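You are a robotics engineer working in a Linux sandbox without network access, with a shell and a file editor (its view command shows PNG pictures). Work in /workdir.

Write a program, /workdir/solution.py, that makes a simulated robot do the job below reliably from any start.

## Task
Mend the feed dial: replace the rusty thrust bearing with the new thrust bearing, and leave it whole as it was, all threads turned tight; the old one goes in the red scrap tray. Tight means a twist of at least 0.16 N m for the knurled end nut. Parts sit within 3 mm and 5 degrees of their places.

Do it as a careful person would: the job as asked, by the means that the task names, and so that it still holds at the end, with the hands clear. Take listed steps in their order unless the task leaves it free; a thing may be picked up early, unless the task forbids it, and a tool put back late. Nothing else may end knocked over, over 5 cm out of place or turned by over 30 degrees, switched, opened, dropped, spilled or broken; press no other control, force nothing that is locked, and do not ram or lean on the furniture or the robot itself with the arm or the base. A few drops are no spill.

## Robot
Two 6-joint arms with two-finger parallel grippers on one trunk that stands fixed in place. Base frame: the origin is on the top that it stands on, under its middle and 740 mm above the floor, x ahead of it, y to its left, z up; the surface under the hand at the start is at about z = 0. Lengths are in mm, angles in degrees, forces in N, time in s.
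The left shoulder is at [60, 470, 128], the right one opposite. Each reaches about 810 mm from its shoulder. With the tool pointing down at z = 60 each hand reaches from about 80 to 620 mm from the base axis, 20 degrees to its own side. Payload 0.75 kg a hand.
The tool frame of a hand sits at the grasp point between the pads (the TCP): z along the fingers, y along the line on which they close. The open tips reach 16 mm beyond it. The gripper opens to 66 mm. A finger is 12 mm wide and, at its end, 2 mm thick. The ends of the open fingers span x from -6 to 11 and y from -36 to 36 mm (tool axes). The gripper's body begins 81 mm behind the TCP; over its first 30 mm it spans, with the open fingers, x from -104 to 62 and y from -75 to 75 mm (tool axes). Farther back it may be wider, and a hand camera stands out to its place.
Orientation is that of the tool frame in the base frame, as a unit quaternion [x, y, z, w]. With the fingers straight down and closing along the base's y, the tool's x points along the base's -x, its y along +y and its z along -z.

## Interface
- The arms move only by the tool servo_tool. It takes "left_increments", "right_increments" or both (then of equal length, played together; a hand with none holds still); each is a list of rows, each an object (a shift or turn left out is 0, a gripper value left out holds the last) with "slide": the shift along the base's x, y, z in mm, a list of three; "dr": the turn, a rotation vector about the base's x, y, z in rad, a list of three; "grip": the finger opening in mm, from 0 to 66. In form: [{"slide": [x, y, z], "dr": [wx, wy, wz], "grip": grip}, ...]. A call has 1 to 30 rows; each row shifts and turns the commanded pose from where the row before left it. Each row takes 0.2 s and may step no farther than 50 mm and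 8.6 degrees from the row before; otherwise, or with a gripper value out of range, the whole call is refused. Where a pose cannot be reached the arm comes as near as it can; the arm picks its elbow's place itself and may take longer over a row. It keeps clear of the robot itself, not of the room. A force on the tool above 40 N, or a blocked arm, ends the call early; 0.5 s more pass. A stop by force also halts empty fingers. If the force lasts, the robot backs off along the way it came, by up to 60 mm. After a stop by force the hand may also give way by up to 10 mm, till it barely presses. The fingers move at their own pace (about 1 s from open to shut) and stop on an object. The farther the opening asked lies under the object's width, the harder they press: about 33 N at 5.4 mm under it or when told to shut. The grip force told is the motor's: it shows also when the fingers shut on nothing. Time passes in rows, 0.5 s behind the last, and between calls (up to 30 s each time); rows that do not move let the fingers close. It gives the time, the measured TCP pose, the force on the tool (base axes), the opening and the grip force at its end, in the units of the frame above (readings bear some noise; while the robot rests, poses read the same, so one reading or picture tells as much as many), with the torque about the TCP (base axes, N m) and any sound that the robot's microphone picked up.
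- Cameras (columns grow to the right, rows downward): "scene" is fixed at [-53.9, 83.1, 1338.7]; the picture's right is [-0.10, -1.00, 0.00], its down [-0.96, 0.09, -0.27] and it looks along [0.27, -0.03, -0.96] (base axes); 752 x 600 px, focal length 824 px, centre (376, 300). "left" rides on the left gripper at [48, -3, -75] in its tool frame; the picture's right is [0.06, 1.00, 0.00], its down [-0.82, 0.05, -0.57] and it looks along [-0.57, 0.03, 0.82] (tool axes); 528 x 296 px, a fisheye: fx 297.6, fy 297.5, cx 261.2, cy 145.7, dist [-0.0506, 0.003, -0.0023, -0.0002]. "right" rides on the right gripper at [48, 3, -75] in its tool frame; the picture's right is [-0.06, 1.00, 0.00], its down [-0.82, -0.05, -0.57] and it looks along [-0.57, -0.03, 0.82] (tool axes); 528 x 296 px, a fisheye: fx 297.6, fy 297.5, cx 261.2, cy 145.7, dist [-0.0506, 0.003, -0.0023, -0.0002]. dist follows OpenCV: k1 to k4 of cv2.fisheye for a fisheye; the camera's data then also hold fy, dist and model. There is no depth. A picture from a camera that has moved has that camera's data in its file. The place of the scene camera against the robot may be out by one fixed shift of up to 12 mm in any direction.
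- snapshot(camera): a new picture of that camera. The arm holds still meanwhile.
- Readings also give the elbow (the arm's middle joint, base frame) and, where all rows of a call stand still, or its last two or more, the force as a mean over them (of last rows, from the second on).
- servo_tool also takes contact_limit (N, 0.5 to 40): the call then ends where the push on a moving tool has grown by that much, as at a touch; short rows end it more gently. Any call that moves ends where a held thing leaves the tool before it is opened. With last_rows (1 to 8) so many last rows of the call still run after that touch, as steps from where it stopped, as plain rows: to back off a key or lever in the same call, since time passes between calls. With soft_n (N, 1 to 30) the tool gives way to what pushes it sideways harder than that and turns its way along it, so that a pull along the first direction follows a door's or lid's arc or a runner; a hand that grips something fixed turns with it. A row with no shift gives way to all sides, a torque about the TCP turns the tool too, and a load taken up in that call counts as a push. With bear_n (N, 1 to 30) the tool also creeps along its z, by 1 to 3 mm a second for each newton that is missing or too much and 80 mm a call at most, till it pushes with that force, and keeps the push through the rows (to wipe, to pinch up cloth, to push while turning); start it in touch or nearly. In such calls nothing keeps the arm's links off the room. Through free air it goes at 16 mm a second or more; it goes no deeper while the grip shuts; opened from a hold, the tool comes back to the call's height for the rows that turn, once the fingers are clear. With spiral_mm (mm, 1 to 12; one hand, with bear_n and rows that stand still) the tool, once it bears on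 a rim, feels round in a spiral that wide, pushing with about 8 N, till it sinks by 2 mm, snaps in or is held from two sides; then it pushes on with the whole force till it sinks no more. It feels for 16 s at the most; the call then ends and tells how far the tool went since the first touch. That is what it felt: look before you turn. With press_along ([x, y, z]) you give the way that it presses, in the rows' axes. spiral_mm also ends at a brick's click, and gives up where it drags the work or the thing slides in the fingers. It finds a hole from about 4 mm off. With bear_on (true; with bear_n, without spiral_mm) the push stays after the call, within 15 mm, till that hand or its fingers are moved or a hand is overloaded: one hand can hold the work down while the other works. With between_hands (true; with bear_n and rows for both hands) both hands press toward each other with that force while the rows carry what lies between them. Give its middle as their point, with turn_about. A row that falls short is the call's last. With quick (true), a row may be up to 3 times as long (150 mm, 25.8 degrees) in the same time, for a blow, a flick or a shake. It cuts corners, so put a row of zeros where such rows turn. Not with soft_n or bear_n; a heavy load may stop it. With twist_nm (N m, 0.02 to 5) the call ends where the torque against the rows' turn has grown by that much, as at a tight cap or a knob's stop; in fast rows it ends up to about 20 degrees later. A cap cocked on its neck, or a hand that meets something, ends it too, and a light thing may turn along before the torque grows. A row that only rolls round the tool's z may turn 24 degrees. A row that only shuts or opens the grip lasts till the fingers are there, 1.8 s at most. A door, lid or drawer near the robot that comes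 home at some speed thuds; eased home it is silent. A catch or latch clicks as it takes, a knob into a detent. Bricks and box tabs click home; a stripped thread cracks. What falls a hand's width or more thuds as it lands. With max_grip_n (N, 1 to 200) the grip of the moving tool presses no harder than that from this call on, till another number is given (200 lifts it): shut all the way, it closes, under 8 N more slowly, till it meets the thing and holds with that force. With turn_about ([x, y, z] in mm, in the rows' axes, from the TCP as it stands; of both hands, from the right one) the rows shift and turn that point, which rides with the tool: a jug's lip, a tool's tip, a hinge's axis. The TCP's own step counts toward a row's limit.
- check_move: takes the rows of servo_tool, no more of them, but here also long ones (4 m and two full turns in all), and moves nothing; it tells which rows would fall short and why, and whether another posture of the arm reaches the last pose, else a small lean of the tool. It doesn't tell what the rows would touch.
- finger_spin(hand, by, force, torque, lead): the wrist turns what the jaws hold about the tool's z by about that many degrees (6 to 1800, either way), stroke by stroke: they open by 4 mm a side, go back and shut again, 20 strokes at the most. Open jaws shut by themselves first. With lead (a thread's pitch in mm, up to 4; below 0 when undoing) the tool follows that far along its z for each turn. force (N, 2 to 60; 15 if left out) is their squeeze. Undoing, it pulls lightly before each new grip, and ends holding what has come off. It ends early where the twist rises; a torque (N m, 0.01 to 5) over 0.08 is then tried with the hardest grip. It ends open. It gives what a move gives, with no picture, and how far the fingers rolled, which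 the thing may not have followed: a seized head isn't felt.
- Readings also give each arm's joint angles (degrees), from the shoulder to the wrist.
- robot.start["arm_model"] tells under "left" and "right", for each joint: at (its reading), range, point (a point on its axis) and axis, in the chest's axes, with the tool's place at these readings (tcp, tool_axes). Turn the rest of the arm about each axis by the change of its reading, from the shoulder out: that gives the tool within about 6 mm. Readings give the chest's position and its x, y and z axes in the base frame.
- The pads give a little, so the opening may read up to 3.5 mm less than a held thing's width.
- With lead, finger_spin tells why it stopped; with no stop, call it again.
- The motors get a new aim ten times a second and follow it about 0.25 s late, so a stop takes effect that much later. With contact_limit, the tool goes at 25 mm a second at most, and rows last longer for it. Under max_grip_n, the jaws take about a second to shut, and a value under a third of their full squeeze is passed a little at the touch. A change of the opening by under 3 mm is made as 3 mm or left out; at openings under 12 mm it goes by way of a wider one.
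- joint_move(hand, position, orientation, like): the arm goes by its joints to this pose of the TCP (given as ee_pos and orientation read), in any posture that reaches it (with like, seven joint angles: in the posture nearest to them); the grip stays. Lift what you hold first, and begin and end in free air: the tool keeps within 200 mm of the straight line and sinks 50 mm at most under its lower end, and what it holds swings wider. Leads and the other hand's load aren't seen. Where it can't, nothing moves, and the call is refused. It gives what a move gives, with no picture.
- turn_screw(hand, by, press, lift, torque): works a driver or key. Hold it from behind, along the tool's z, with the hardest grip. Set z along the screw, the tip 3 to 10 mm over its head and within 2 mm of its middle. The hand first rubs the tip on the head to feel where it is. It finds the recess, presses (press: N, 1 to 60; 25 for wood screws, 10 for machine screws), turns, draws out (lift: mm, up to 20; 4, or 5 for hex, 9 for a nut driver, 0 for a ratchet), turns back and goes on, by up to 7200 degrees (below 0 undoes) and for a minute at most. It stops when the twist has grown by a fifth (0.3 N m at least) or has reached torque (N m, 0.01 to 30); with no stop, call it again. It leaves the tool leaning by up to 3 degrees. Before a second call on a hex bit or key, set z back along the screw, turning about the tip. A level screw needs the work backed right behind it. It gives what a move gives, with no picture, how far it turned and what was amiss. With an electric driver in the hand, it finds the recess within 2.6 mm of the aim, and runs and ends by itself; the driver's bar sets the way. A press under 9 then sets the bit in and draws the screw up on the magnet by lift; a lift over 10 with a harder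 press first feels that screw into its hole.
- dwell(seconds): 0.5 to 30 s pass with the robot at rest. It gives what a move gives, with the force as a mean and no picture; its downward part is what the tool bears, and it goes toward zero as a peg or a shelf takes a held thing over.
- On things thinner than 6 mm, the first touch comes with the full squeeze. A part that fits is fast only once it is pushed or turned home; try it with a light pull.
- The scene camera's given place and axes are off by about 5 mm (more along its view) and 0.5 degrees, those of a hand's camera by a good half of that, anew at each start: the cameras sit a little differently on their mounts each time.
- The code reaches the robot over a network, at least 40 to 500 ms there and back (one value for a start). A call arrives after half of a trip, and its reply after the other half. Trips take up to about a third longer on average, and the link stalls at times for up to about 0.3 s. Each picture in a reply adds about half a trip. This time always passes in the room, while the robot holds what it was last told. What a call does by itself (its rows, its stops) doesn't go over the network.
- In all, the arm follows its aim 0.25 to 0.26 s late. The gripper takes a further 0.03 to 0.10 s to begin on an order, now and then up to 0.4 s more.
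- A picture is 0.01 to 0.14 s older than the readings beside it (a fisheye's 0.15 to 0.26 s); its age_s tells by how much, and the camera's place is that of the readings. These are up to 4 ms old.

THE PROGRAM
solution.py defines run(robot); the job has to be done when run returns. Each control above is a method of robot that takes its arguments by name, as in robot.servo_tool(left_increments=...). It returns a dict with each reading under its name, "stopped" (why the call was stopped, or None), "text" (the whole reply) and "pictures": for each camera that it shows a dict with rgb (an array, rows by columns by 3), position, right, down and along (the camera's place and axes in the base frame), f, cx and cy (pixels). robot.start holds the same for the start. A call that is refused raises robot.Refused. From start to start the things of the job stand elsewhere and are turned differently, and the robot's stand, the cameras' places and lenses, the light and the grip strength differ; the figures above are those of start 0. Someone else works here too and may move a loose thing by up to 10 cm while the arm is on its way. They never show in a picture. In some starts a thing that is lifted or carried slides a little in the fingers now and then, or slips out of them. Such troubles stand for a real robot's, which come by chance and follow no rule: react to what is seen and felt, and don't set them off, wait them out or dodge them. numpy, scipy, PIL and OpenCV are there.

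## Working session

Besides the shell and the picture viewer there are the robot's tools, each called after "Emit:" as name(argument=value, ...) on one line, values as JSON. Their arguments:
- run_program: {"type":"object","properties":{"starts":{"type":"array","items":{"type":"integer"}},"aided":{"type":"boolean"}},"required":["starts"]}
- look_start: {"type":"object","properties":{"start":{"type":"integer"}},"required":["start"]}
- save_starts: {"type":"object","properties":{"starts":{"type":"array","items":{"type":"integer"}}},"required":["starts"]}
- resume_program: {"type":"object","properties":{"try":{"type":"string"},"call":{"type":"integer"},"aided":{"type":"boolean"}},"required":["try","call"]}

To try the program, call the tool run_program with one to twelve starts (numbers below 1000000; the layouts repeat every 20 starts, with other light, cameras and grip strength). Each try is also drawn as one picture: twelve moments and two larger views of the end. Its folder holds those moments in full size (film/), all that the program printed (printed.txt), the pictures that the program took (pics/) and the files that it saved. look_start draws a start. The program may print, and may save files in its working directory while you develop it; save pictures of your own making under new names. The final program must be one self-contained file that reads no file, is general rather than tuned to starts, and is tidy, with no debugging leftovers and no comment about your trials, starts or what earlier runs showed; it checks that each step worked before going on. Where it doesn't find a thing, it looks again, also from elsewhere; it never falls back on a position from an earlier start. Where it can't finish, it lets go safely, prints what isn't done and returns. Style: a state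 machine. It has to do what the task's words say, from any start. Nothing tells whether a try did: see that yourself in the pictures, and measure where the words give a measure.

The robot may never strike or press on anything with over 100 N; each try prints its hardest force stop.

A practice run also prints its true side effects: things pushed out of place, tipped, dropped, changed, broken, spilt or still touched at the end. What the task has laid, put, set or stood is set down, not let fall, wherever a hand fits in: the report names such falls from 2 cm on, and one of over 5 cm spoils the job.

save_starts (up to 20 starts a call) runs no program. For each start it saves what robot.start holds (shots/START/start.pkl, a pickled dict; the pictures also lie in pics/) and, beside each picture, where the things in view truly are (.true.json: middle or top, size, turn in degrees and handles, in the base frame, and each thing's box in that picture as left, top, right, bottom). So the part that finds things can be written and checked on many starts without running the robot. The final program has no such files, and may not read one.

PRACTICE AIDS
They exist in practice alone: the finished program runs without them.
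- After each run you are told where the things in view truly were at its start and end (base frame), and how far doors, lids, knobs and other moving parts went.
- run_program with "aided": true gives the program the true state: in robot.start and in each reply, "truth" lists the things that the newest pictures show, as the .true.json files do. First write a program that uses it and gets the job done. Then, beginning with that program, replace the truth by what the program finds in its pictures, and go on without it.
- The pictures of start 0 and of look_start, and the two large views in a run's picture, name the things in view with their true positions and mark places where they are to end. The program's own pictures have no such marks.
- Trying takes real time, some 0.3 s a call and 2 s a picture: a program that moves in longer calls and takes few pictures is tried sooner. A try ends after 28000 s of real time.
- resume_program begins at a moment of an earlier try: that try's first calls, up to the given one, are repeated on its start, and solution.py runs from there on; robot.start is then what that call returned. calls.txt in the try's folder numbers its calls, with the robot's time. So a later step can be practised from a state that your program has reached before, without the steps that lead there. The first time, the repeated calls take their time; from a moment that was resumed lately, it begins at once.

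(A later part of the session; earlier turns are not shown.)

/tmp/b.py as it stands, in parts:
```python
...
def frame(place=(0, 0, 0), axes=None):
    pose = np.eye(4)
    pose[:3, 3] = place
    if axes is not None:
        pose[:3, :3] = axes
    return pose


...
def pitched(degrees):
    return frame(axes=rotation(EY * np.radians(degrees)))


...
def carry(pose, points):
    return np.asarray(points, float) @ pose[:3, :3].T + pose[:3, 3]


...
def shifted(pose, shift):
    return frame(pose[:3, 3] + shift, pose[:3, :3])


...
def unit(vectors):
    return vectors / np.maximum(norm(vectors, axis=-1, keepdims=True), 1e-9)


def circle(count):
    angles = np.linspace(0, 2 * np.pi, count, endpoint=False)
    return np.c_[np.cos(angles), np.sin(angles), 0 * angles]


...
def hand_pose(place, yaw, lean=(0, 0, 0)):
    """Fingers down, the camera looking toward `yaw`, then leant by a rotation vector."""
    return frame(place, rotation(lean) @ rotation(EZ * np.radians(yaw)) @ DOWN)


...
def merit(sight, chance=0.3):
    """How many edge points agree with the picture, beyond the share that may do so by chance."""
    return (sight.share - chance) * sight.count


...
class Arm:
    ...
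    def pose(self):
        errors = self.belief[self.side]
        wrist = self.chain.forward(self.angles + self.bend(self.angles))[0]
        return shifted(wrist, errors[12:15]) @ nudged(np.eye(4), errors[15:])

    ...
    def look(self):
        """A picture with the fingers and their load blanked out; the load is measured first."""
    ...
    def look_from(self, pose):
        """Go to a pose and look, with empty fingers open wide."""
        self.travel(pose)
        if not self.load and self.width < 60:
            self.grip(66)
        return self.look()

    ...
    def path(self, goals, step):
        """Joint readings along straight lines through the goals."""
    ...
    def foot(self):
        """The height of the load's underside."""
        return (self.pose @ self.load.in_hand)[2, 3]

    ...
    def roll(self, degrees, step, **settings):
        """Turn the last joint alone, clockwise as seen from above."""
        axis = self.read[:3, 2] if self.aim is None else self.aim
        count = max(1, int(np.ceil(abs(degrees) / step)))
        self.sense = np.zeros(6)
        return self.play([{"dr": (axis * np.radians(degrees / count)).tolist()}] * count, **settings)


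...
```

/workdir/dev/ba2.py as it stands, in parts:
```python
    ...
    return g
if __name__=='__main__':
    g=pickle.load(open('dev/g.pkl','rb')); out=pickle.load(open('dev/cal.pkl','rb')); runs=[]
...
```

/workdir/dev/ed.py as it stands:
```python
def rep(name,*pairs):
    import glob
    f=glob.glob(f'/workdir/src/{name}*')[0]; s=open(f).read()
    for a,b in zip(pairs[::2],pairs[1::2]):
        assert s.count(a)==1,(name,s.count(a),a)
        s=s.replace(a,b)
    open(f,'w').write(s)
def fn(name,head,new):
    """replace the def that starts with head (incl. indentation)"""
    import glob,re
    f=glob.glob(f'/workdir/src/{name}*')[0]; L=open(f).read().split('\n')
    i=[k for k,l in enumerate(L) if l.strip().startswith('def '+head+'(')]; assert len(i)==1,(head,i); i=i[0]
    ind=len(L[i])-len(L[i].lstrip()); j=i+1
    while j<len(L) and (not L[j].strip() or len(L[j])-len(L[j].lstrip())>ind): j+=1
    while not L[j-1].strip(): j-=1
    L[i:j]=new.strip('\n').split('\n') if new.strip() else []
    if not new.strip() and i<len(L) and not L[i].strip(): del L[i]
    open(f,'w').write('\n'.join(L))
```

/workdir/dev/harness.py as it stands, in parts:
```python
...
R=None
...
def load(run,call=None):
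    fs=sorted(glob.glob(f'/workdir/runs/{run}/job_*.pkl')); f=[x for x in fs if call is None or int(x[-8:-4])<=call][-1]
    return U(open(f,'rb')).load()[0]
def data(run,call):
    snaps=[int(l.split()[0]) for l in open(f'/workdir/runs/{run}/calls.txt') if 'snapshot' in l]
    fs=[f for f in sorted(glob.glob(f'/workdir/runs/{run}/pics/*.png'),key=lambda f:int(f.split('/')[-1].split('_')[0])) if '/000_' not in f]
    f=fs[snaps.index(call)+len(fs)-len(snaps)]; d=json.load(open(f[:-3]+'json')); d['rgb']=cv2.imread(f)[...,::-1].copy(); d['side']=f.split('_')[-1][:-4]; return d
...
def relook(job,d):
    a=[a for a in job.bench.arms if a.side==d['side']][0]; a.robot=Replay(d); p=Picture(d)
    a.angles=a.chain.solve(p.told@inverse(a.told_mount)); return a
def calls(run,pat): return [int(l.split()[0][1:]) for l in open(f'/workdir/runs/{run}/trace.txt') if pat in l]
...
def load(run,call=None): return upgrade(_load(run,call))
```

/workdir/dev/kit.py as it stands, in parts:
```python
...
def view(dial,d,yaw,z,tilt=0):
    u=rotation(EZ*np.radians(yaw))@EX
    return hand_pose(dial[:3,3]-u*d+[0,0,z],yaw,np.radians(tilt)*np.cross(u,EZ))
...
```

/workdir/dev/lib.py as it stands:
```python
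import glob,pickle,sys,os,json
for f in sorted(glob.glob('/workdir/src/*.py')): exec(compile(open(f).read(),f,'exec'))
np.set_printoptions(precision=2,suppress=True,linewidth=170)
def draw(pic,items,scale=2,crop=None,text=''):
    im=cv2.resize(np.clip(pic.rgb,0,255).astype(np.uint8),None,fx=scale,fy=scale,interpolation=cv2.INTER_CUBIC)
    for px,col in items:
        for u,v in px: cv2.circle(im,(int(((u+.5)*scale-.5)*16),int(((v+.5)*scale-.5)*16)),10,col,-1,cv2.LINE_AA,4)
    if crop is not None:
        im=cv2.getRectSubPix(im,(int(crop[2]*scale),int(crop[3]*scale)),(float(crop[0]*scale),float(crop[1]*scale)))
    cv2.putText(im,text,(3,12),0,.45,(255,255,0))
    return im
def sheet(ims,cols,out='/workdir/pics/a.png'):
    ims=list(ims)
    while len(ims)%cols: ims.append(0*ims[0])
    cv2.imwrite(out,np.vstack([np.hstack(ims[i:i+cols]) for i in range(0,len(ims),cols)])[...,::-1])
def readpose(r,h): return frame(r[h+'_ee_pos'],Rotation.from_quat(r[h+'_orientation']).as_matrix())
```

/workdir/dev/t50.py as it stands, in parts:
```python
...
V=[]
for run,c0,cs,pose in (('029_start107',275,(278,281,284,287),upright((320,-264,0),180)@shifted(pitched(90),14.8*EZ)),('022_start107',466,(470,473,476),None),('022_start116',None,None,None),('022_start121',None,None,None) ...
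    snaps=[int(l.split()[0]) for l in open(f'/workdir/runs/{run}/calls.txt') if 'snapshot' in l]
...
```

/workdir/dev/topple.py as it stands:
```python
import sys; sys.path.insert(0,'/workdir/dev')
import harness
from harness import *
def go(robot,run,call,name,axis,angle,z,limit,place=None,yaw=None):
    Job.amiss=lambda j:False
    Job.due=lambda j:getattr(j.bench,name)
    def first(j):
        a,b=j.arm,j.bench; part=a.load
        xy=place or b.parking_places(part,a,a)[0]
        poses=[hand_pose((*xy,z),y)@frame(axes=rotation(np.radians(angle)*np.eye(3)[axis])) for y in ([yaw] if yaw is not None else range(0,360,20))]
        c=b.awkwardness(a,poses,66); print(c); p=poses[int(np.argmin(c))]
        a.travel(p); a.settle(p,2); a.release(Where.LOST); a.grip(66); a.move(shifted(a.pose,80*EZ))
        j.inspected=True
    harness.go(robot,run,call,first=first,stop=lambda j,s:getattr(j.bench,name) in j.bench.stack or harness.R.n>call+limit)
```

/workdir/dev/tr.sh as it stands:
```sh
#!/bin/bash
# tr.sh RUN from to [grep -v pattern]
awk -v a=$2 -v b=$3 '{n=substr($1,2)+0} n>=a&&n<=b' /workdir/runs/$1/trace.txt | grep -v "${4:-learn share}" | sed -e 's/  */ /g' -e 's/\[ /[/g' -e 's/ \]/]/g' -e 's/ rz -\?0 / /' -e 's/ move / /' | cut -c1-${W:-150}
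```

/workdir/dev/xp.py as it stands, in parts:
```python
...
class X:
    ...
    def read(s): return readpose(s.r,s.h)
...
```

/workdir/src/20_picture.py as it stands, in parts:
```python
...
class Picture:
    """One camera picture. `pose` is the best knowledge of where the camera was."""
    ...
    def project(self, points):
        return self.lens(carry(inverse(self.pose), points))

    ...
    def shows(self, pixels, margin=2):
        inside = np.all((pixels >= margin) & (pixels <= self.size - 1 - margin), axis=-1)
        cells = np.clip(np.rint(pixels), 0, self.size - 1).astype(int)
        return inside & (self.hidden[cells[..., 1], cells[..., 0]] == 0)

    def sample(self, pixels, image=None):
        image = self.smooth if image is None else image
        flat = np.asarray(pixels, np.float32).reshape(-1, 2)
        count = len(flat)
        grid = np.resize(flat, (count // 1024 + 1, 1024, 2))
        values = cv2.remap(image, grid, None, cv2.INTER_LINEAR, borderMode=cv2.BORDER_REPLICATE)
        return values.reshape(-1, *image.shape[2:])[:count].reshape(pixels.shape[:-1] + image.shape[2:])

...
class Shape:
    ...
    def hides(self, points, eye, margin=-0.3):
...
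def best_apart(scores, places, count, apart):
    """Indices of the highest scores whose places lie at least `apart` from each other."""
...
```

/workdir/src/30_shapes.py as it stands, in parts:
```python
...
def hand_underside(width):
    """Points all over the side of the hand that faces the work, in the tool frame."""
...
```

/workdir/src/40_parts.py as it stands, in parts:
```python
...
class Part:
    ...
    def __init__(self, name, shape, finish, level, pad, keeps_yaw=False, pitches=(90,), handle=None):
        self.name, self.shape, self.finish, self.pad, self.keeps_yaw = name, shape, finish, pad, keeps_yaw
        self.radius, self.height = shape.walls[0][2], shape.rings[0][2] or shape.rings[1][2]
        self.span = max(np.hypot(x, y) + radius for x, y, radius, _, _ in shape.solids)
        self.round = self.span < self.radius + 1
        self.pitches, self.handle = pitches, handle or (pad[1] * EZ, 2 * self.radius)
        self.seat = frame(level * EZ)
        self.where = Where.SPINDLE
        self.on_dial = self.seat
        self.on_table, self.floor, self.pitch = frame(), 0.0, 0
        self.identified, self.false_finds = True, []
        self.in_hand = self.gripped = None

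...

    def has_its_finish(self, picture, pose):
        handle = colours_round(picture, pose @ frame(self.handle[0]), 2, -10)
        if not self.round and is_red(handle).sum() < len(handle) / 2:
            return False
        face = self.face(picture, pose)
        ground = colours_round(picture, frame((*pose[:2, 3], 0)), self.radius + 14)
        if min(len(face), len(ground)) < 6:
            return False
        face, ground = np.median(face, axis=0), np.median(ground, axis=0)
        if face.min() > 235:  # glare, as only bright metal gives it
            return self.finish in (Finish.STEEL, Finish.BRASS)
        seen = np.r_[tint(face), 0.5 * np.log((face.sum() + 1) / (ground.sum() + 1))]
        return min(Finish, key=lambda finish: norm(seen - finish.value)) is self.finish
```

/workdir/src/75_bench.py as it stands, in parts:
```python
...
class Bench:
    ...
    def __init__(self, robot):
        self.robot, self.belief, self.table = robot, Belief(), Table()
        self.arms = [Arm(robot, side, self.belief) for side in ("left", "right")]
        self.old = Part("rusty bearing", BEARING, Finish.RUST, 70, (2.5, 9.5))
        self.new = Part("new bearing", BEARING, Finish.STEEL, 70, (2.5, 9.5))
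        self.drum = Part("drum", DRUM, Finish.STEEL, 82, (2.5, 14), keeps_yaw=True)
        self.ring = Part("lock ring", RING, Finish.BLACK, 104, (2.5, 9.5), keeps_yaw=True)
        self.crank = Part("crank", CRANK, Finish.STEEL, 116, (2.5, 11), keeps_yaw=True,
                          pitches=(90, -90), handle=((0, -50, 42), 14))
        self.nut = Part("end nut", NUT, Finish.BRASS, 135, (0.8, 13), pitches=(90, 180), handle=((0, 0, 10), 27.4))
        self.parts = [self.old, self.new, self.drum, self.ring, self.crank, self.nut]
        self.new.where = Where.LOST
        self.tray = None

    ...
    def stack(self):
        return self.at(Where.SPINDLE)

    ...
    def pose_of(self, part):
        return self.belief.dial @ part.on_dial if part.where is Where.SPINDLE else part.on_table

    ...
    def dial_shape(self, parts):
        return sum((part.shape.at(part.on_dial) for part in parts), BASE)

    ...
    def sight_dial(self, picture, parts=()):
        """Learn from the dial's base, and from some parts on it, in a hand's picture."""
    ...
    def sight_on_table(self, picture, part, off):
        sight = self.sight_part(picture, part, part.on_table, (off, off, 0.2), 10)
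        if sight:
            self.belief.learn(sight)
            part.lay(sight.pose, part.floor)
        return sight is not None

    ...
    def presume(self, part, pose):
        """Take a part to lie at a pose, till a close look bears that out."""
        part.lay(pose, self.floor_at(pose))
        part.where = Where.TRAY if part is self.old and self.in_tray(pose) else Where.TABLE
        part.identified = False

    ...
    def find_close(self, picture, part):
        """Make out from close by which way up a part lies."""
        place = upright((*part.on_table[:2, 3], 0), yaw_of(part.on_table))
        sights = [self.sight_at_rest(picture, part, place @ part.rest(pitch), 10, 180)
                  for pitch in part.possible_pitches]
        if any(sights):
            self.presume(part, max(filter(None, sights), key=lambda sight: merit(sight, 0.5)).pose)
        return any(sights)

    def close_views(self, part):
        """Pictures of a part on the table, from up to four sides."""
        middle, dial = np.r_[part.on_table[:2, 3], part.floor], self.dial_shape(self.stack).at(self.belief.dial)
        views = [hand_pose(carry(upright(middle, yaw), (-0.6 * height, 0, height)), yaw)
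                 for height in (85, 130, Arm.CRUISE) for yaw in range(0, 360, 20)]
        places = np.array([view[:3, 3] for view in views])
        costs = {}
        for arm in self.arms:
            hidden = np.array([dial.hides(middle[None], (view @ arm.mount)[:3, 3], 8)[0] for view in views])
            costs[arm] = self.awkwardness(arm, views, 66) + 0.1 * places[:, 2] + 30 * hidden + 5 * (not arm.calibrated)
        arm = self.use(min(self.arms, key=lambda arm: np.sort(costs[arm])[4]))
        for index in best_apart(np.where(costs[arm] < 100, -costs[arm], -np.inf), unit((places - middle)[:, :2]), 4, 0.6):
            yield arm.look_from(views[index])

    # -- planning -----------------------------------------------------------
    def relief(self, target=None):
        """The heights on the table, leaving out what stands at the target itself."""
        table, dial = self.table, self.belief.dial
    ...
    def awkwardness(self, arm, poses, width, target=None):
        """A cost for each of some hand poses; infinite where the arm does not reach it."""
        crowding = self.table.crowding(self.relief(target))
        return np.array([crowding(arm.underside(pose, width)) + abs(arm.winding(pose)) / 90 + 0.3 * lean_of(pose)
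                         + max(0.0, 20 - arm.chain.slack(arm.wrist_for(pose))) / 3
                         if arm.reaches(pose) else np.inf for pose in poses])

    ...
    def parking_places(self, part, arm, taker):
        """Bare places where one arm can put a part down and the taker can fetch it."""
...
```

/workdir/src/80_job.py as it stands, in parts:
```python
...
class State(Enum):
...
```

```bash
cd /workdir; W=170 dev/tr.sh 030_start107 162 333 "learn share\|grip\|settle\|travel" | awk '{n=substr($1,2)+0} !(/creep/ && (n<200 || n>232))'| head -70
```

```text
#162 ==== SEARCH crank t 238.1
#163 note None ['right hand out of reach, approached as far as the arm can: row 1 (row 1: joint 5 at its end (1 is at the shoulder); short by 20.0 mm and 0.0 degrees)']
#164 note None ['right hand out of reach, approached as far as the arm can: row 1 (row 1: joint 5 at its end (1 is at the shoulder); short by 4.0 mm and 3.0 degrees)']
#166 find crank None {} TABLE pitch 0 [313.43 -256.47 0.] -0 ([289.0, -254.0, 14.0], 92.0, 90)
#166 ==== IDENTIFY crank t 245.9
#169 close crank True TABLE pitch 90 [320.79 -261.29 14.8] -178 ([289.0, -254.0, 14.0], 92.0, 90)
#172 close crank True TABLE pitch 90 [319.69 -261.83 14.8] -177 ([289.0, -254.0, 14.0], 92.0, 90)
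#172 ==== PICK_UP crank t 288.2
#177 on table crank True pitch 90 [320.77 -261.26 14.8] -178.1 ([289.0, -254.0, 14.0], 92.0, 90)
#181 on table crank True pitch 90 [320.61 -261.57 14.8] -178.9 ([289.0, -254.0, 14.0], 92.0, 90)
#191 r pick_up 3 [-0.9 0.5 29.5] -> [263.1 -218.7 42.1] yaw -179 lean 33.5 F [1.2, 0.9, -9.4] tw -0.20 w 13.8 
#191 ==== PARK crank t 345.5
#194 load crank in hand [40.36 0. 35.44] tilt [-47.31 0.18] at [375.93 -254.58 66.15] yaw 45.7 true ([367.0, -200.0, 101.0], -57.0, 39)
#195 r set_down 4 [1.8 -2.4 -39.2] rz -1 -> [379.8 -254.5 82.5] yaw 41 lean 46.1 F [-0.3, -0.5, 1.1] tw -0.23 w 13.8 
#201 r set_down 5 [1.5 3.9 57.9] rz 1 -> [380.5 -254. 102.7] yaw 38 lean 46.6 F [-0.3, 2.7, -3.4] tw 0.24 w 24.6 
#201 ==== IDENTIFY crank t 362.5
#205 close crank False TABLE pitch 0 [377.9 -255.58 0.] 45 ([390.0, -193.0, 27.0], -69.0, 0)
#208 close crank False TABLE pitch 0 [377.9 -255.58 0.] 45 ([390.0, -193.0, 27.0], -69.0, 0)
#211 close crank False TABLE pitch 0 [377.9 -255.58 0.] 45 ([390.0, -193.0, 27.0], -69.0, 0)
#214 close crank False TABLE pitch 0 [377.9 -255.58 0.] 45 ([390.0, -193.0, 27.0], -69.0, 0)
#214 !!!! Setback('the crank is not seen from close by')
#214 ==== RECOVER crank t 474.9
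#216 r creep 3 [1.8 1.2 22.2] -> [365.8 -308. 94.6] yaw 80 lean 0.3 F [1.7, 0.8, -6.4] tw 0.05 w 65.9 
#217 r creep 3 [-0.2 0.1 12.] -> [366.1 -308.2 107.6] yaw 80 lean 0.3 F [2.0, 1.0, -7.4] tw -0.03 w 65.9 
#218 r creep 3 [-0.2 0.1 12.] -> [366.5 -308.2 120.7] yaw 80 lean 0.1 F [1.4, 0.6, -7.1] tw 0.03 w 65.9 
#219 r creep 4 [-0.3 0.1 12.] -> [367.2 -308. 131.5] yaw 80 lean 0.2 F [1.4, 0.8, -6.8] tw 0.02 w 65.9 
#220 r creep 4 [-0.8 0.2 12.] -> [366.8 -307.7 143.8] yaw 80 lean 0.3 F [1.7, 0.2, -6.1] tw 0.06 w 65.9 
#221 r creep 4 [-0.4 0. 12.] -> [366.5 -307.7 155.4] yaw 80 lean 0.3 F [1.8, 0.8, -6.4] tw -0.01 w 65.9 
#222 r creep 3 [-0.2 0. 12.] -> [366.6 -307.7 167.6] yaw 81 lean 0.2 F [0.2, 0.0, -6.1] tw 0.02 w 65.9 
#223 r creep 3 [-0.2 0. 12.] -> [368. -307. 179.5] yaw 80 lean 0.1 F [1.2, 1.1, -7.2] tw -0.01 w 65.9 
#224 r creep 3 [-1.5 -0.6 8.5] -> [367. -307.9 188.8] yaw 81 lean 0.1 F [2.2, 1.5, -6.3] tw -0.00 w 65.9 
#224 ==== SEARCH crank t 517.0
#227 find crank None {} TABLE pitch 0 [392.23 -190.79 0.] 21 ([390.0, -193.0, 27.0], -69.0, 0)
#227 ==== IDENTIFY crank t 520.2
#230 close crank True TABLE pitch 0 [390.91 -191.44 0.] 20 ([390.0, -193.0, 27.0], -69.0, 0)
#233 close crank True TABLE pitch 0 [391.46 -192.53 0.] 20 ([390.0, -193.0, 27.0], -69.0, 0)
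#233 ==== PICK_UP crank t 563.2
#237 on table crank True pitch 0 [391.58 -189.44 0.] 20.5 ([390.0, -193.0, 27.0], -69.0, 0)
#240 on table crank True pitch 0 [391.44 -189.84 0.] 20.5 ([390.0, -193.0, 27.0], -69.0, 0)
#244 on table crank True pitch 0 [391.46 -189.92 0.] 20.7 ([390.0, -193.0, 27.0], -69.0, 0)
#246 r pick_up 3 [-0.1 0.6 39.9] -> [392.3 -193.5 46.2] yaw -70 lean 0.5 F [1.6, 2.0, -8.9] tw 0.03 w 29.4 
#246 ==== PUT_ON crank t 613.1
#249 load crank in hand [1.88 -0.08 20.59] tilt [-0.03 0.41] at [377.8 -82.96 181.52] yaw -1.7 true ([371.0, -86.0, 208.0], -91.0, 0)
#252 load crank in hand [1.85 -0.08 20.63] tilt [-0.03 0.37] at [276.53 -84.13 184.78] yaw -0.7 true ([269.0, -88.0, 211.0], -90.0, 0)
#256 load crank in hand [1.86 -0.09 20.62] tilt [0.02 0.42] at [327.27 -82.85 157.15] yaw -0.4 true ([320.0, -87.0, 184.0], -90.0, 0)
#256 loosen right sight_dial
#276 on dial crank True z 116.0 yaw 1.1 ([320.0, -86.0, 143.0], -89.0, 0)
#276 ==== PICK_UP crank t 643.5
```

```bash
cd /workdir; cat > solution.py <<'E'
import sys; sys.path.insert(0,'/workdir/dev')
import topple
def run(robot):
    topple.go(robot,'022_start107',226,'drum',1,-86,80,130)
E
python - <<'E'
import sys; sys.path.insert(0,'/workdir/dev')
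from harness import *
j=load('022_start107',226); a,b=j.arm,j.bench; xy=b.parking_places(a.load,a,a)[0]; print(xy)
for ang in (-86,86):
  for z in (70,80,110): print(ang,z,b.awkwardness(a,[hand_pose((*xy,z),y)@pitched(ang) for y in range(0,360,20)],66).round(), carry(hand_pose((*xy,z),0)@pitched(ang),hand_underside(66))[:,2].min())
E
```

```text
[  92. -168.]
-86 70 [ 41.  28.  inf  inf  26.  inf  inf  73. 102. 141. 159.  inf  inf  inf  inf  inf  27.  28.] 6.211520059491214
-86 80 [29. 27. inf inf 26. inf inf 35. 40. 45. 44. inf inf inf inf inf 27. 27.] 16.211520059491214
-86 110 [27. 27. 26. inf 26. inf 26. 26. 27. 27. 27. inf inf inf inf inf 27. 27.] 46.211520059491214
86 70 [699. 727.  inf  inf  inf  inf  inf  26.  28.  52.  29.  27.  28.  inf  28. 240. 334. 424.] -28.096386853747575
86 80 [603. 614.  inf  inf  inf  inf  inf  26.  27.  30.  27.  27.  28.  inf  28. 206. 296. 362.] -18.096386853747575
86 110 [160. 157.  inf  inf  inf  inf  inf  26.  27.  27.  27.  27.  28.  inf  28.  67.  94. 113.] 11.903613146252425
```

```bash
cd /workdir; sed -i 's/-86,80,130/-88,72,130/' solution.py
```

```text
(no output)
```

Emit:
resume_program(try="022_start107", call=226, aided=true)

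```text
start 107: the program ran to its end; ended at 415 s after 70 calls; force stops 0; side effects: none; picture: runs/031_start107/film.png
truly, at the start (base frame, mm): new thrust bearing middle [175.0, -136.0, 6.0], turned 64.0 degrees; graduated drum middle [320.0, -80.0, 93.0], turned -90.0 degrees; black lock ring middle [320.0, -80.0, 110.0], turned -90.0 degrees; ball crank middle [320.0, -86.0, 143.0], turned -90.0 degrees; knurled end nut middle [320.0, -80.0, 144.0], turned -90.0 degrees; rusty thrust bearing middle [320.0, -80.0, 76.0], turned -90.0 degrees; red scrap tray top [297.0, 157.0, 4.0], turned 99.0 degrees; green countersink middle [259.0, 453.0, 30.0], turned -90.0 degrees; yellow center drill middle [260.0, 509.0, 30.0], turned -90.0 degrees; bronze reducing sleeve middle [388.0, 453.0, 30.0], turned -90.0 degrees; red bar stop middle [259.0, 397.0, 30.0], turned -90.0 degrees; bronze reducing sleeve middle [388.0, 509.0, 30.0], turned -90.0 degrees; bronze reducing sleeve middle [388.0, 397.0, 30.0], turned -90.0 degrees; tooling board middle [305.0, 425.0, 15.0], turned -90.0 degrees; blue twist drill middle [250.0, 341.0, 30.0], turned -90.0 degrees; bronze reducing sleeve middle [388.0, 341.0, 30.0], turned -90.0 degrees
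truly, at the end (base frame, mm): new thrust bearing middle [175.0, -136.0, 6.0], turned 64.0 degrees; graduated drum middle [320.0, -80.0, 93.0], turned -35.0 degrees; black lock ring middle [195.0, -202.0, 6.0], turned -10.0 degrees; ball crank middle [368.0, -256.0, 27.0], turned -149.0 degrees; knurled end nut middle [262.0, -200.0, 9.0], turned -158.0 degrees; red scrap tray top [297.0, 157.0, 4.0], turned 99.0 degrees; feed dial leaflet middle [600.0, -26.0, 133.0], turned -88.0 degrees; red scrap tray middle [297.0, 157.0, 13.0], turned -81.0 degrees; green countersink middle [259.0, 453.0, 30.0], turned -90.0 degrees; red bar stop middle [259.0, 397.0, 30.0], turned -90.0 degrees; yellow center drill middle [260.0, 509.0, 30.0], turned -90.0 degrees; blue twist drill middle [250.0, 341.0, 30.0], turned -90.0 degrees; tooling board middle [305.0, 425.0, 15.0], turned -90.0 degrees; bronze reducing sleeve middle [388.0, 453.0, 30.0], turned -90.0 degrees; bronze reducing sleeve middle [388.0, 397.0, 30.0], turned -90.0 degrees; bronze reducing sleeve middle [388.0, 509.0, 30.0], turned -90.0 degrees
[ 53.13  28.71    inf    inf    inf    inf    inf    inf 100.54 143.17 136.69    inf    inf    inf    inf    inf  27.88  30.06]
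calls 296 clock 414.8 cpu 24
```

```bash
cd /workdir; W=170 dev/tr.sh 031_start107 226 333 "learn share\|grip\|settle\|travel\|creep"; cat > /tmp/t.py <<'E'
import sys; sys.path.insert(0,'/workdir/dev')
from harness import *
ims=[]
def add(run,c):
    d=data(run,c); p=Picture(d); ims.append(draw(p,[],1,None,f'{run} {c}'))
for run,n in (('022_start107',(3,6,9,12)),('031_start107',None)):
    snaps=[int(l.split()[0]) for l in open(f'/workdir/runs/{run}/calls.txt') if 'snapshot' in l]
    for c in ([s for s in snaps if 4<s<14] if n else [s for s in snaps if s>236][:8]+snaps[-1:]):
        if data(run,c)['side']!='scene': add(run,c)
sheet(ims[:12],3)
E
python /tmp/t.py
```

```text
#227 note None ['right hand out of reach, approached as far as the arm can: row 22 (row 22: joint 5 at its end (1 is at the shoulder); short by 4.0 mm and 2.0 degrees)']
#228 note None ["right hand out of reach, approached as far as the arm can: row 2 (row 2: the arm would meet the robot's body; short by 8.0 mm and 1.0 degrees)", 'the rig
#229 note None ["right hand out of reach, approached as far as the arm can: row 1 (row 1: the arm would meet the robot's body; short by 25.0 mm and 4.0 degrees)", 'the ri
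#230 note None ["right hand out of reach, approached as far as the arm can: row 1 (row 1: the arm would meet the robot's body; short by 25.0 mm and 4.0 degrees)", 'the ri
#231 note None ["right hand out of reach, approached as far as the arm can: row 1 (row 1: the arm would meet the robot's body; short by 24.0 mm and 4.0 degrees)", 'the ri
#232 note None ["right hand out of reach, approached as far as the arm can: row 1 (row 1: the arm would meet the robot's body; short by 25.0 mm and 4.0 degrees)", 'the ri
#233 note None ["right hand out of reach, approached as far as the arm can: row 1 (row 1: the arm would meet the robot's body; short by 25.0 mm and 4.0 degrees)", 'the ri
#234 note None ["right hand out of reach, approached as far as the arm can: row 1 (row 1: the arm would meet the robot's body; short by 25.0 mm and 4.0 degrees)", 'the ri
#235 note None ['the right forearm leant on something, up to 9 N', 'heard: thud']
#236 note None ['the right forearm leant on something, up to 8 N']
#237 note None ['right hand out of reach, approached as far as the arm can: row 1 (row 1: joint 5 at its end (1 is at the shoulder); short by 13.0 mm and 0.0 degrees)', '
#237 r first 3 [1.9 -1.9 88.6] rz 1 -> [125.4 -155.7 200.3] yaw -23 lean 79.1 F [0.3, 1.9, -6.5] tw -0.08 w 65.9 
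#237 ==== SEARCH drum t 322.3
#240 find drum None {} TABLE pitch 0 [81.49 -127.29 0.] -52 None
#240 ==== IDENTIFY drum t 327.9
#243 close drum True TABLE pitch 0 [81.57 -125.04 0.] -52 None
#246 close drum True TABLE pitch 0 [81.39 -126.42 0.] -52 None
#246 ==== PICK_UP drum t 348.0
#250 on table drum True pitch 0 [81.27 -126.04 0.] -51.7 None
#253 on table drum True pitch 0 [81.32 -125.88 0.] -51.7 None
#256 on table drum True pitch 0 [81.33 -125.76 0.] -51.7 None
#258 r pick_up 3 [-0.5 3.4 40.3] -> [83.9 -126.5 50.2] yaw 38 lean 0.5 F [0.4, 1.6, -10.3] tw -0.05 w 55.4 
#258 ==== PUT_ON drum t 374.0
#261 load drum in hand [1.78 0.07 22.93] tilt [0.03 0.19] at [276.85 -81.82 180.96] yaw -0.5 true ([270.0, -79.0, 194.0], -34.0, 180)
#261 loosen right sight_dial
#264 load drum in hand [1.8 0.01 22.95] tilt [0.09 0.03] at [377.52 -85.2 182.21] yaw -0.4 true ([371.0, -82.0, 197.0], -34.0, 179)
#270 load drum in hand [1.79 0.02 22.99] tilt [0.2 0.11] at [326.6 -84.52 158.88] yaw -0.8 true ([320.0, -82.0, 173.0], -35.0, 180)
#270 loosen right sight_dial
#296 on dial drum True z 82.0 yaw 0.0 ([320.0, -80.0, 93.0], -35.0, 180)
#296 ==== PICK_UP drum t 414.8
```

View /workdir/pics/a.png

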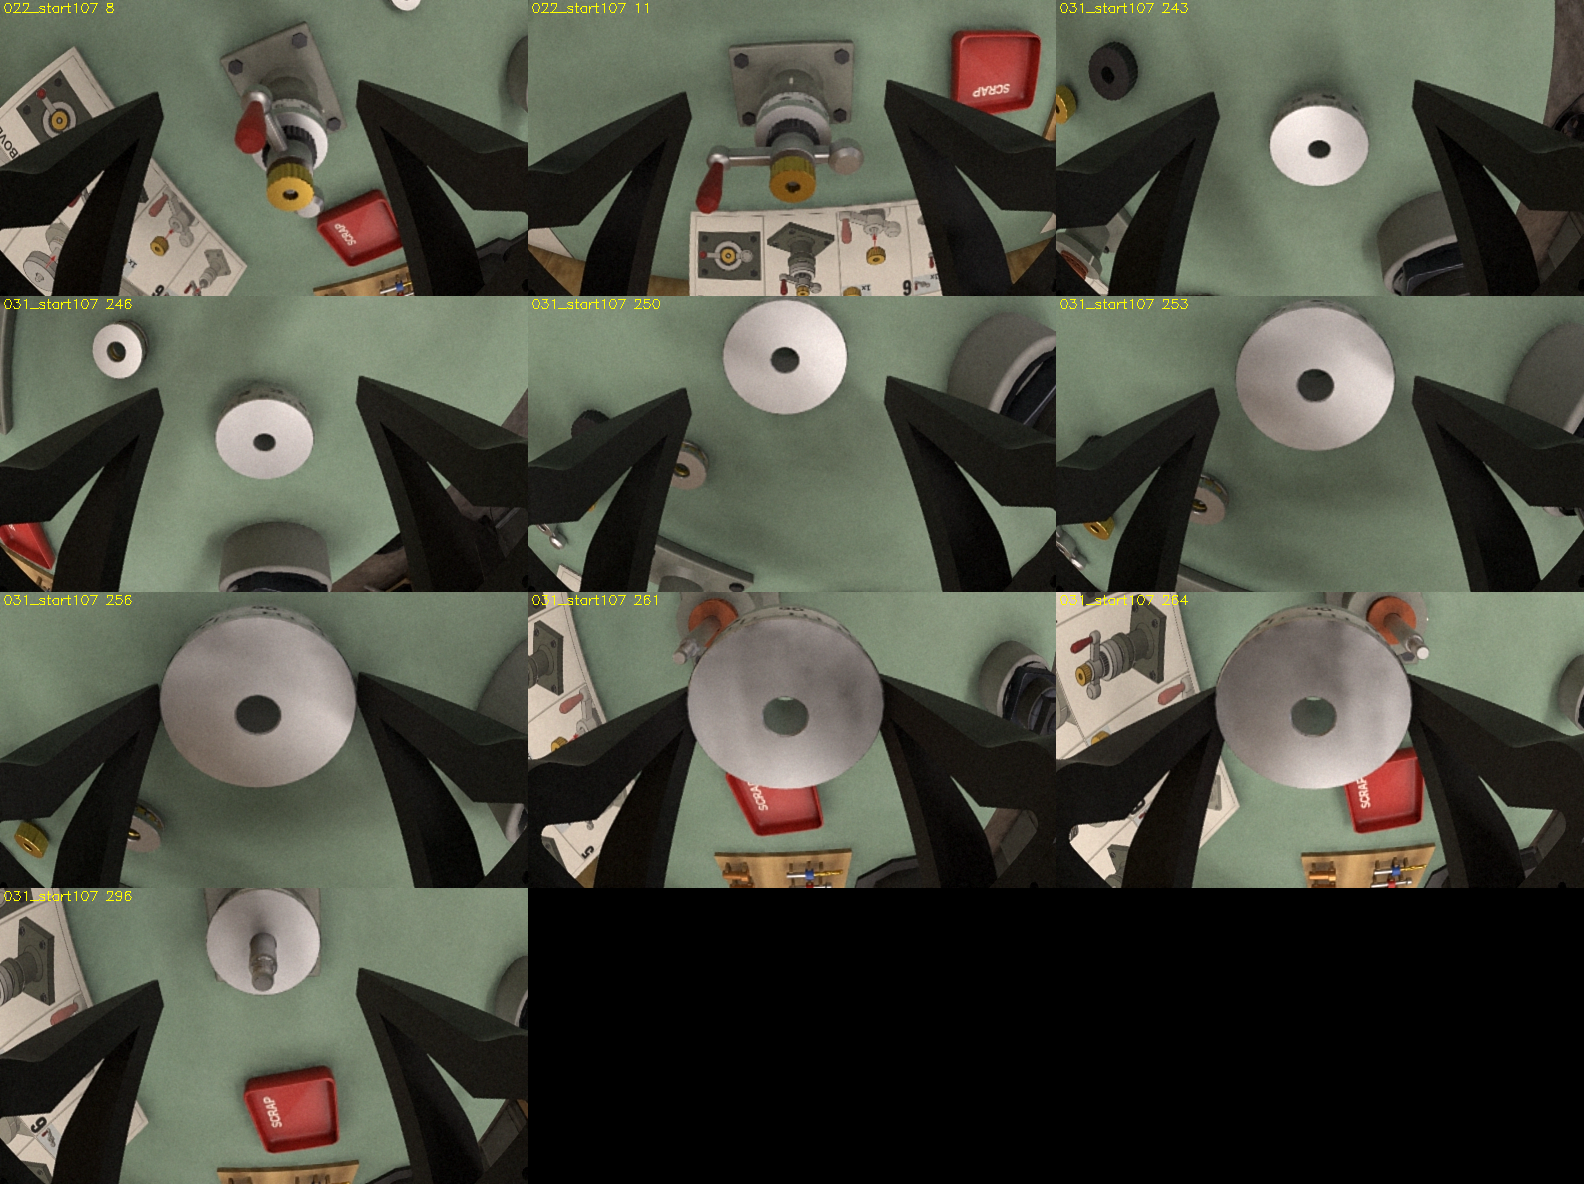

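```bash
cd /workdir; cat > dev/t51.py <<'E'
import sys; sys.path.insert(0,'/workdir/dev')
from harness import *
def unwrap(p,pose,r=27.9,h=22):
    ang=np.radians(np.arange(0,360,1.0)); z=np.arange(h+2,-2,-.5)
    out=np.c_[np.cos(ang),np.sin(ang),0*ang]
    pts=carry(pose,r*out[None]+z[:,None,None]*EZ); px=p.project(pts)
    facing=(unit(p.pose[:3,3]-pts)*(out@pose[:3,:3].T)).sum(2)
    return p.sample(px,p.rgb)*((facing>0.1)&p.shows(px))[...,None]
if __name__=='__main__':
  ims=[]
  for run,c0,cs in (('031_start107',246,(243,246)),('022_start107',14,(5,8,11,14)),('022_start116',17,(5,8,11,14)),('022_start121',17,(5,8,11,14))):
    snaps=[int(l.split()[0]) for l in open(f'/workdir/runs/{run}/calls.txt') if 'snapshot' in l]
    for c in ([s for s in snaps if 4<s<=14] if c0<20 else cs):
        job=load(run,c0); b=job.bench; d=data(run,c)
        if d['side']=='scene': continue
        a=relook(job,d); a.width=66; p=a.look()
        if c0<20: b.sight_dial(p,b.stack[:3])
        else: b.sight_on_table(p,b.drum,3)
        im=unwrap(p,b.pose_of(b.drum)); im=cv2.resize(np.clip(im*1.5,0,255).astype(np.uint8),None,fx=4,fy=2,interpolation=cv2.INTER_CUBIC); cv2.putText(im,f'{run} {c}',(3,12),0,.45,(255,255,0)); ims.append(im)
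  sheet(ims,1)
E
python dev/t51.py
```

```text
(no output)
```

View /workdir/pics/a.png

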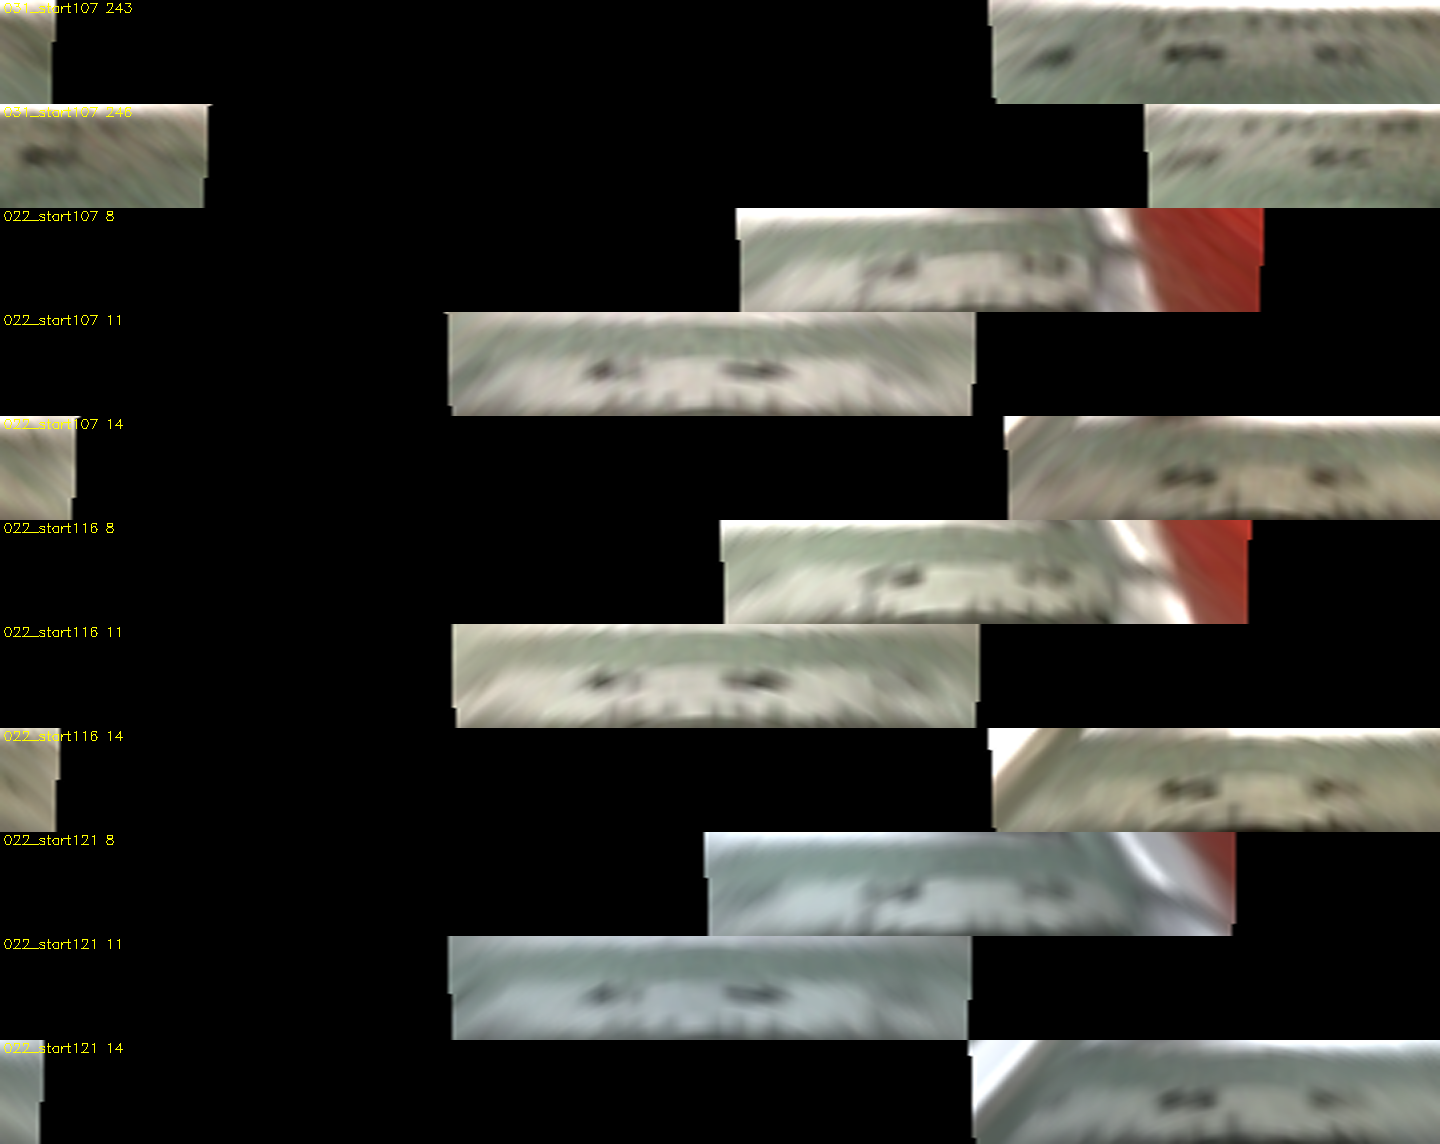

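```bash
cd /workdir; cat > /tmp/e.py <<'E'
import sys; sys.path.insert(0,'/workdir/dev')
from ed import *
rep('40',"handle or (pad[1] * EZ, 2 * self.radius)","handle or (self.height / 2 * EZ, 2 * self.radius)",
'''    def has_its_finish(self''','''    def by_its_scale(self, picture, pose):
        """The pose, or the same one turned end over end: whichever has the ticks of a scale round its foot."""
        def ticks(end):
            outward = circle(200)
            points = carry(end, self.radius * outward + np.array([2.5, 3.5, 4.5])[:, None, None] * EZ)
            pixels = picture.project(points)
            facing = (unit(picture.pose[:3, 3] - points[1]) * (outward @ end[:3, :3].T)).sum(1)
            seen = (facing > 0.6 * facing.max()) & picture.shows(pixels[1])
            shade = np.log(picture.sample(pixels, picture.rgb).mean((0, 2)) + 12)
            return abs(2 * shade - np.roll(shade, 2) - np.roll(shade, -2))[seen].sum() / (seen.sum() + 1)
        return max(pose, pose @ shifted(pitched(180), self.height * EZ), key=ticks)

    def has_its_finish(self''')
rep('75',"pitches=(90, 180), handle=((0, 0, 10), 27.4))","pitches=(90, 180))",
'''            self.presume(part, max(filter(None, sights), key=lambda sight: merit(sight, 0.5)).pose)
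''','''            pose = max(filter(None, sights), key=lambda sight: merit(sight, 0.5)).pose
            self.presume(part, part.by_its_scale(picture, pose) if part is self.drum else pose)
''')
fn('75','close_views','''
    def close_views(self, part):
        """Pictures of a part on the table, from up to four sides; of the drum, from lower down."""
        middle, dial = np.r_[part.on_table[:2, 3], part.floor], self.dial_shape(self.stack).at(self.belief.dial)
        slant = pitched(-20 * (part is self.drum))
        views = [hand_pose(middle, yaw) @ slant @ frame((0.6 * away, 0, -away))
                 for away in (85, 130, Arm.CRUISE) for yaw in range(0, 360, 20)]
        places = np.array([view[:3, 3] for view in views])
        costs = {}
        for arm in self.arms:
            hidden = np.array([dial.hides(middle[None], (view @ arm.mount)[:3, 3], 8)[0] for view in views])
            cost = self.awkwardness(arm, views, 66) + 0.1 * places[:, 2] + 30 * hidden + 5 * (not arm.calibrated)
            costs[arm] = np.where(cost < 100, cost, np.inf)
        arm = self.use(min(self.arms, key=lambda arm: np.sort(costs[arm])[4]))
        for index in best_apart(-costs[arm], unit((places - middle)[:, :2]), 4, 0.6):
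            yield arm.look_from(views[index])
''')
s=open('/workdir/src/40_parts.py').read()
E
python /tmp/e.py; python - <<'E'
import sys; sys.path.insert(0,'/workdir/dev')
from harness import *
for t in (0,-20): print((hand_pose((0,0,0),0)@pitched(t)@frame((51,0,-85)))[:3,3],(hand_pose((0,0,0),0)@pitched(t)@frame((99,0,-160)))[:3,3])
E
cat > solution.py <<'E'
import sys; sys.path.insert(0,'/workdir/dev')
import harness
from harness import *
def run(robot):
    Job.amiss=lambda j:False
    Job.due=lambda j:j.bench.drum
    harness.go(robot,'031_start107',237,stop=lambda j,s:s.name=='PUT_ON' or harness.R.n>370 or j.visits[State.RECOVER,j.bench.drum]>1)
E
```

```text
[-51.   0.  85.] [-99.   0. 160.]
[-77.     0.    62.43] [-147.75    0.    116.49]
```

Emit:
resume_program(try="031_start107", call=237, aided=true)

```text
start 107: the program ran to its end; ended at 501 s after 83 calls; force stops 0; side effects: dial drum is still touched; picture: runs/032_start107/film.png
truly, at the start (base frame, mm): new thrust bearing middle [175.0, -136.0, 6.0], turned 64.0 degrees; graduated drum middle [320.0, -80.0, 93.0], turned -90.0 degrees; black lock ring middle [320.0, -80.0, 110.0], turned -90.0 degrees; ball crank middle [320.0, -86.0, 143.0], turned -90.0 degrees; knurled end nut middle [320.0, -80.0, 144.0], turned -90.0 degrees; rusty thrust bearing middle [320.0, -80.0, 76.0], turned -90.0 degrees; red scrap tray top [297.0, 157.0, 4.0], turned 99.0 degrees; green countersink middle [259.0, 453.0, 30.0], turned -90.0 degrees; yellow center drill middle [260.0, 509.0, 30.0], turned -90.0 degrees; bronze reducing sleeve middle [388.0, 453.0, 30.0], turned -90.0 degrees; red bar stop middle [259.0, 397.0, 30.0], turned -90.0 degrees; bronze reducing sleeve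 middle [388.0, 509.0, 30.0], turned -90.0 degrees; bronze reducing sleeve middle [388.0, 397.0, 30.0], turned -90.0 degrees; tooling board middle [305.0, 425.0, 15.0], turned -90.0 degrees; blue twist drill middle [250.0, 341.0, 30.0], turned -90.0 degrees; bronze reducing sleeve middle [388.0, 341.0, 30.0], turned -90.0 degrees
truly, at the end (base frame, mm): new thrust bearing middle [175.0, -136.0, 6.0], turned 64.0 degrees; graduated drum middle [86.0, -167.0, 39.0], turned 36.0 degrees; black lock ring middle [195.0, -202.0, 6.0], turned -10.0 degrees; ball crank middle [368.0, -256.0, 27.0], turned -149.0 degrees; knurled end nut middle [262.0, -200.0, 9.0], turned -158.0 degrees; rusty thrust bearing middle [320.0, -80.0, 76.0], turned -90.0 degrees; red scrap tray top [297.0, 157.0, 4.0], turned 99.0 degrees; green countersink middle [259.0, 453.0, 30.0], turned -90.0 degrees; red bar stop middle [259.0, 397.0, 30.0], turned -90.0 degrees; yellow center drill middle [260.0, 509.0, 30.0], turned -90.0 degrees; blue twist drill middle [250.0, 341.0, 30.0], turned -90.0 degrees; tooling board middle [305.0, 425.0, 15.0], turned -90.0 degrees; bronze reducing sleeve middle [388.0, 453.0, 30.0], turned -90.0 degrees; bronze reducing sleeve middle [388.0, 397.0, 30.0], turned -90.0 degrees; bronze reducing sleeve middle [388.0, 509.0, 30.0], turned -90.0 degrees; bronze reducing sleeve middle [388.0, 341.0, 30.0], turned -90.0 degrees
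calls 320 clock 501.1 cpu 63
```

```bash
cd /workdir; W=150 dev/tr.sh 032_start107 237 333 "learn share\|grip\|settle\|travel\|creep"; cat > /tmp/t.py <<'E'
import sys; sys.path.insert(0,'/workdir/dev')
from harness import *
from t51 import unwrap
run='032_start107'; ims=[]
for c in calls(run,'close drum'):
    c1=min(x for x in calls(run,'====') if x>=c and x in calls(run,'PICK_UP'))
    job=load(run,c1); b=job.bench; d=data(run,c); a=relook(job,d); a.width=66; p=a.look(); b.sight_on_table(p,b.drum,4)
    m=p.project(carry(b.drum.on_table,11*EZ)); ims.append(draw(p,[],2.5,(*m,200,150),f'{c}'))
sheet(ims,3)
E
python /tmp/t.py
```

```text
#237 ==== SEARCH drum t 322.3
#240 find drum None {} TABLE pitch 0 [81.49 -127.28 0.] -52 None
#240 ==== IDENTIFY drum t 327.7
#243 close drum True TABLE pitch 180 [80.58 -125.49 22.] -52 None
#246 close drum True TABLE pitch 180 [81.17 -126.94 22.] -52 None
#246 ==== PICK_UP drum t 348.6
#250 on table drum True pitch 180 [82.19 -126.65 22.] -51.7 None
#254 on table drum True pitch 180 [81.83 -126.38 22.] -51.7 None
#257 on table drum True pitch 180 [81.7 -126.32 22.] -51.7 None
#259 r pick_up 3 [1.2 2.5 39.9] -> [86.6 -123.7 45.4] yaw 38 lean 34.3 F [0.3, 2.3, -9.0] tw 0.14 w 55.4 
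#259 ==== PARK drum t 375.1
#262 load drum in hand [8. -0.02 1.4] tilt [-32.05 -0.2] at [92.3 -169.85 90.43] yaw -29.1 true ([92.0, -160.0, 88.0], -36.0, 100)
#263 r set_down 4 [1.4 1.7 -34.9] rz -1 -> [93.9 -164.2 62.9] yaw 60 lean 46.4 F [-2.1, 0.6, 2.9] tw 0.26 w 55.4 
#270 r set_down 5 [-3.2 3.9 53.9] rz 1 -> [95.8 -161.4 84.3] yaw 60 lean 46.8 F [1.7, 1.5, -7.0] tw -0.25 w 65.9 
#270 ==== IDENTIFY drum t 394.5
#273 close drum True TABLE pitch 90 [93.63 -173.33 27.85] 61 ([94.0, -163.0, 28.0], -29.0, 90)
#276 close drum True TABLE pitch 90 [94.62 -174.72 27.85] 61 ([94.0, -163.0, 28.0], -29.0, 90)
#276 ==== PICK_UP drum t 412.4
#280 on table drum True pitch 90 [94.08 -173.32 27.85] 60.0 ([94.0, -163.0, 28.0], -29.0, 90)
#284 on table drum True pitch 90 [93.81 -173.88 27.85] 59.9 ([94.0, -163.0, 28.0], -29.0, 90)
#287 on table drum True pitch 90 [93.75 -173.89 27.85] 61.4 ([94.0, -163.0, 28.0], -29.0, 90)
#291 r pick_up 4 [-0.1 -0.2 37.8] -> [103.1 -157. 65.7] yaw 61 lean 34.3 F [-0.4, 1.1, -8.9] tw 0.12 w 53.8 
#291 ==== PARK drum t 440.7
#294 load drum in hand [11.39 -0.16 18.01] tilt [-47.9 -0.51] at [92.02 -170.95 63.3] yaw 79.6 true ([85.0, -170.0, 75.0], 34.0, 10)
#295 r set_down 4 [3.9 2.2 -36.6] -> [91.4 -173.1 47.3] yaw 81 lean 46.2 F [1.4, 0.0, 3.9] tw -0.01 w 53.8 
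#302 r set_down 5 [-4.2 4.8 55.5] rz 1 -> [91.1 -169. 71.1] yaw 81 lean 46.1 F [-3.5, -0.8, -3.6] tw 0.11 w 64.8 
#302 ==== IDENTIFY drum t 457.4
#305 close drum True TABLE pitch 0 [92.8 -165.29 0.] 80 ([86.0, -165.0, 11.0], 36.0, 0)
#308 close drum True TABLE pitch 0 [90.66 -167.11 0.] 80 ([86.0, -165.0, 11.0], 36.0, 0)
#308 ==== PICK_UP drum t 476.9
#312 on table drum True pitch 0 [92.19 -166.26 0.] 80.2 ([86.0, -165.0, 11.0], 36.0, 0)
#315 on table drum True pitch 0 [91.83 -165.79 0.] 80.2 ([86.0, -165.0, 11.0], 36.0, 0)
#318 on table drum True pitch 0 [91.83 -165.67 0.] 80.2 ([86.0, -165.0, 11.0], 36.0, 0)
#320 r pick_up 3 [-0.5 3.4 39.2] -> [90.2 -165.9 51.7] yaw 125 lean 0.5 F [0.8, 1.9, -10.1] tw 0.01 w 55.5 
#320 ==== PUT_ON drum t 501.1
```

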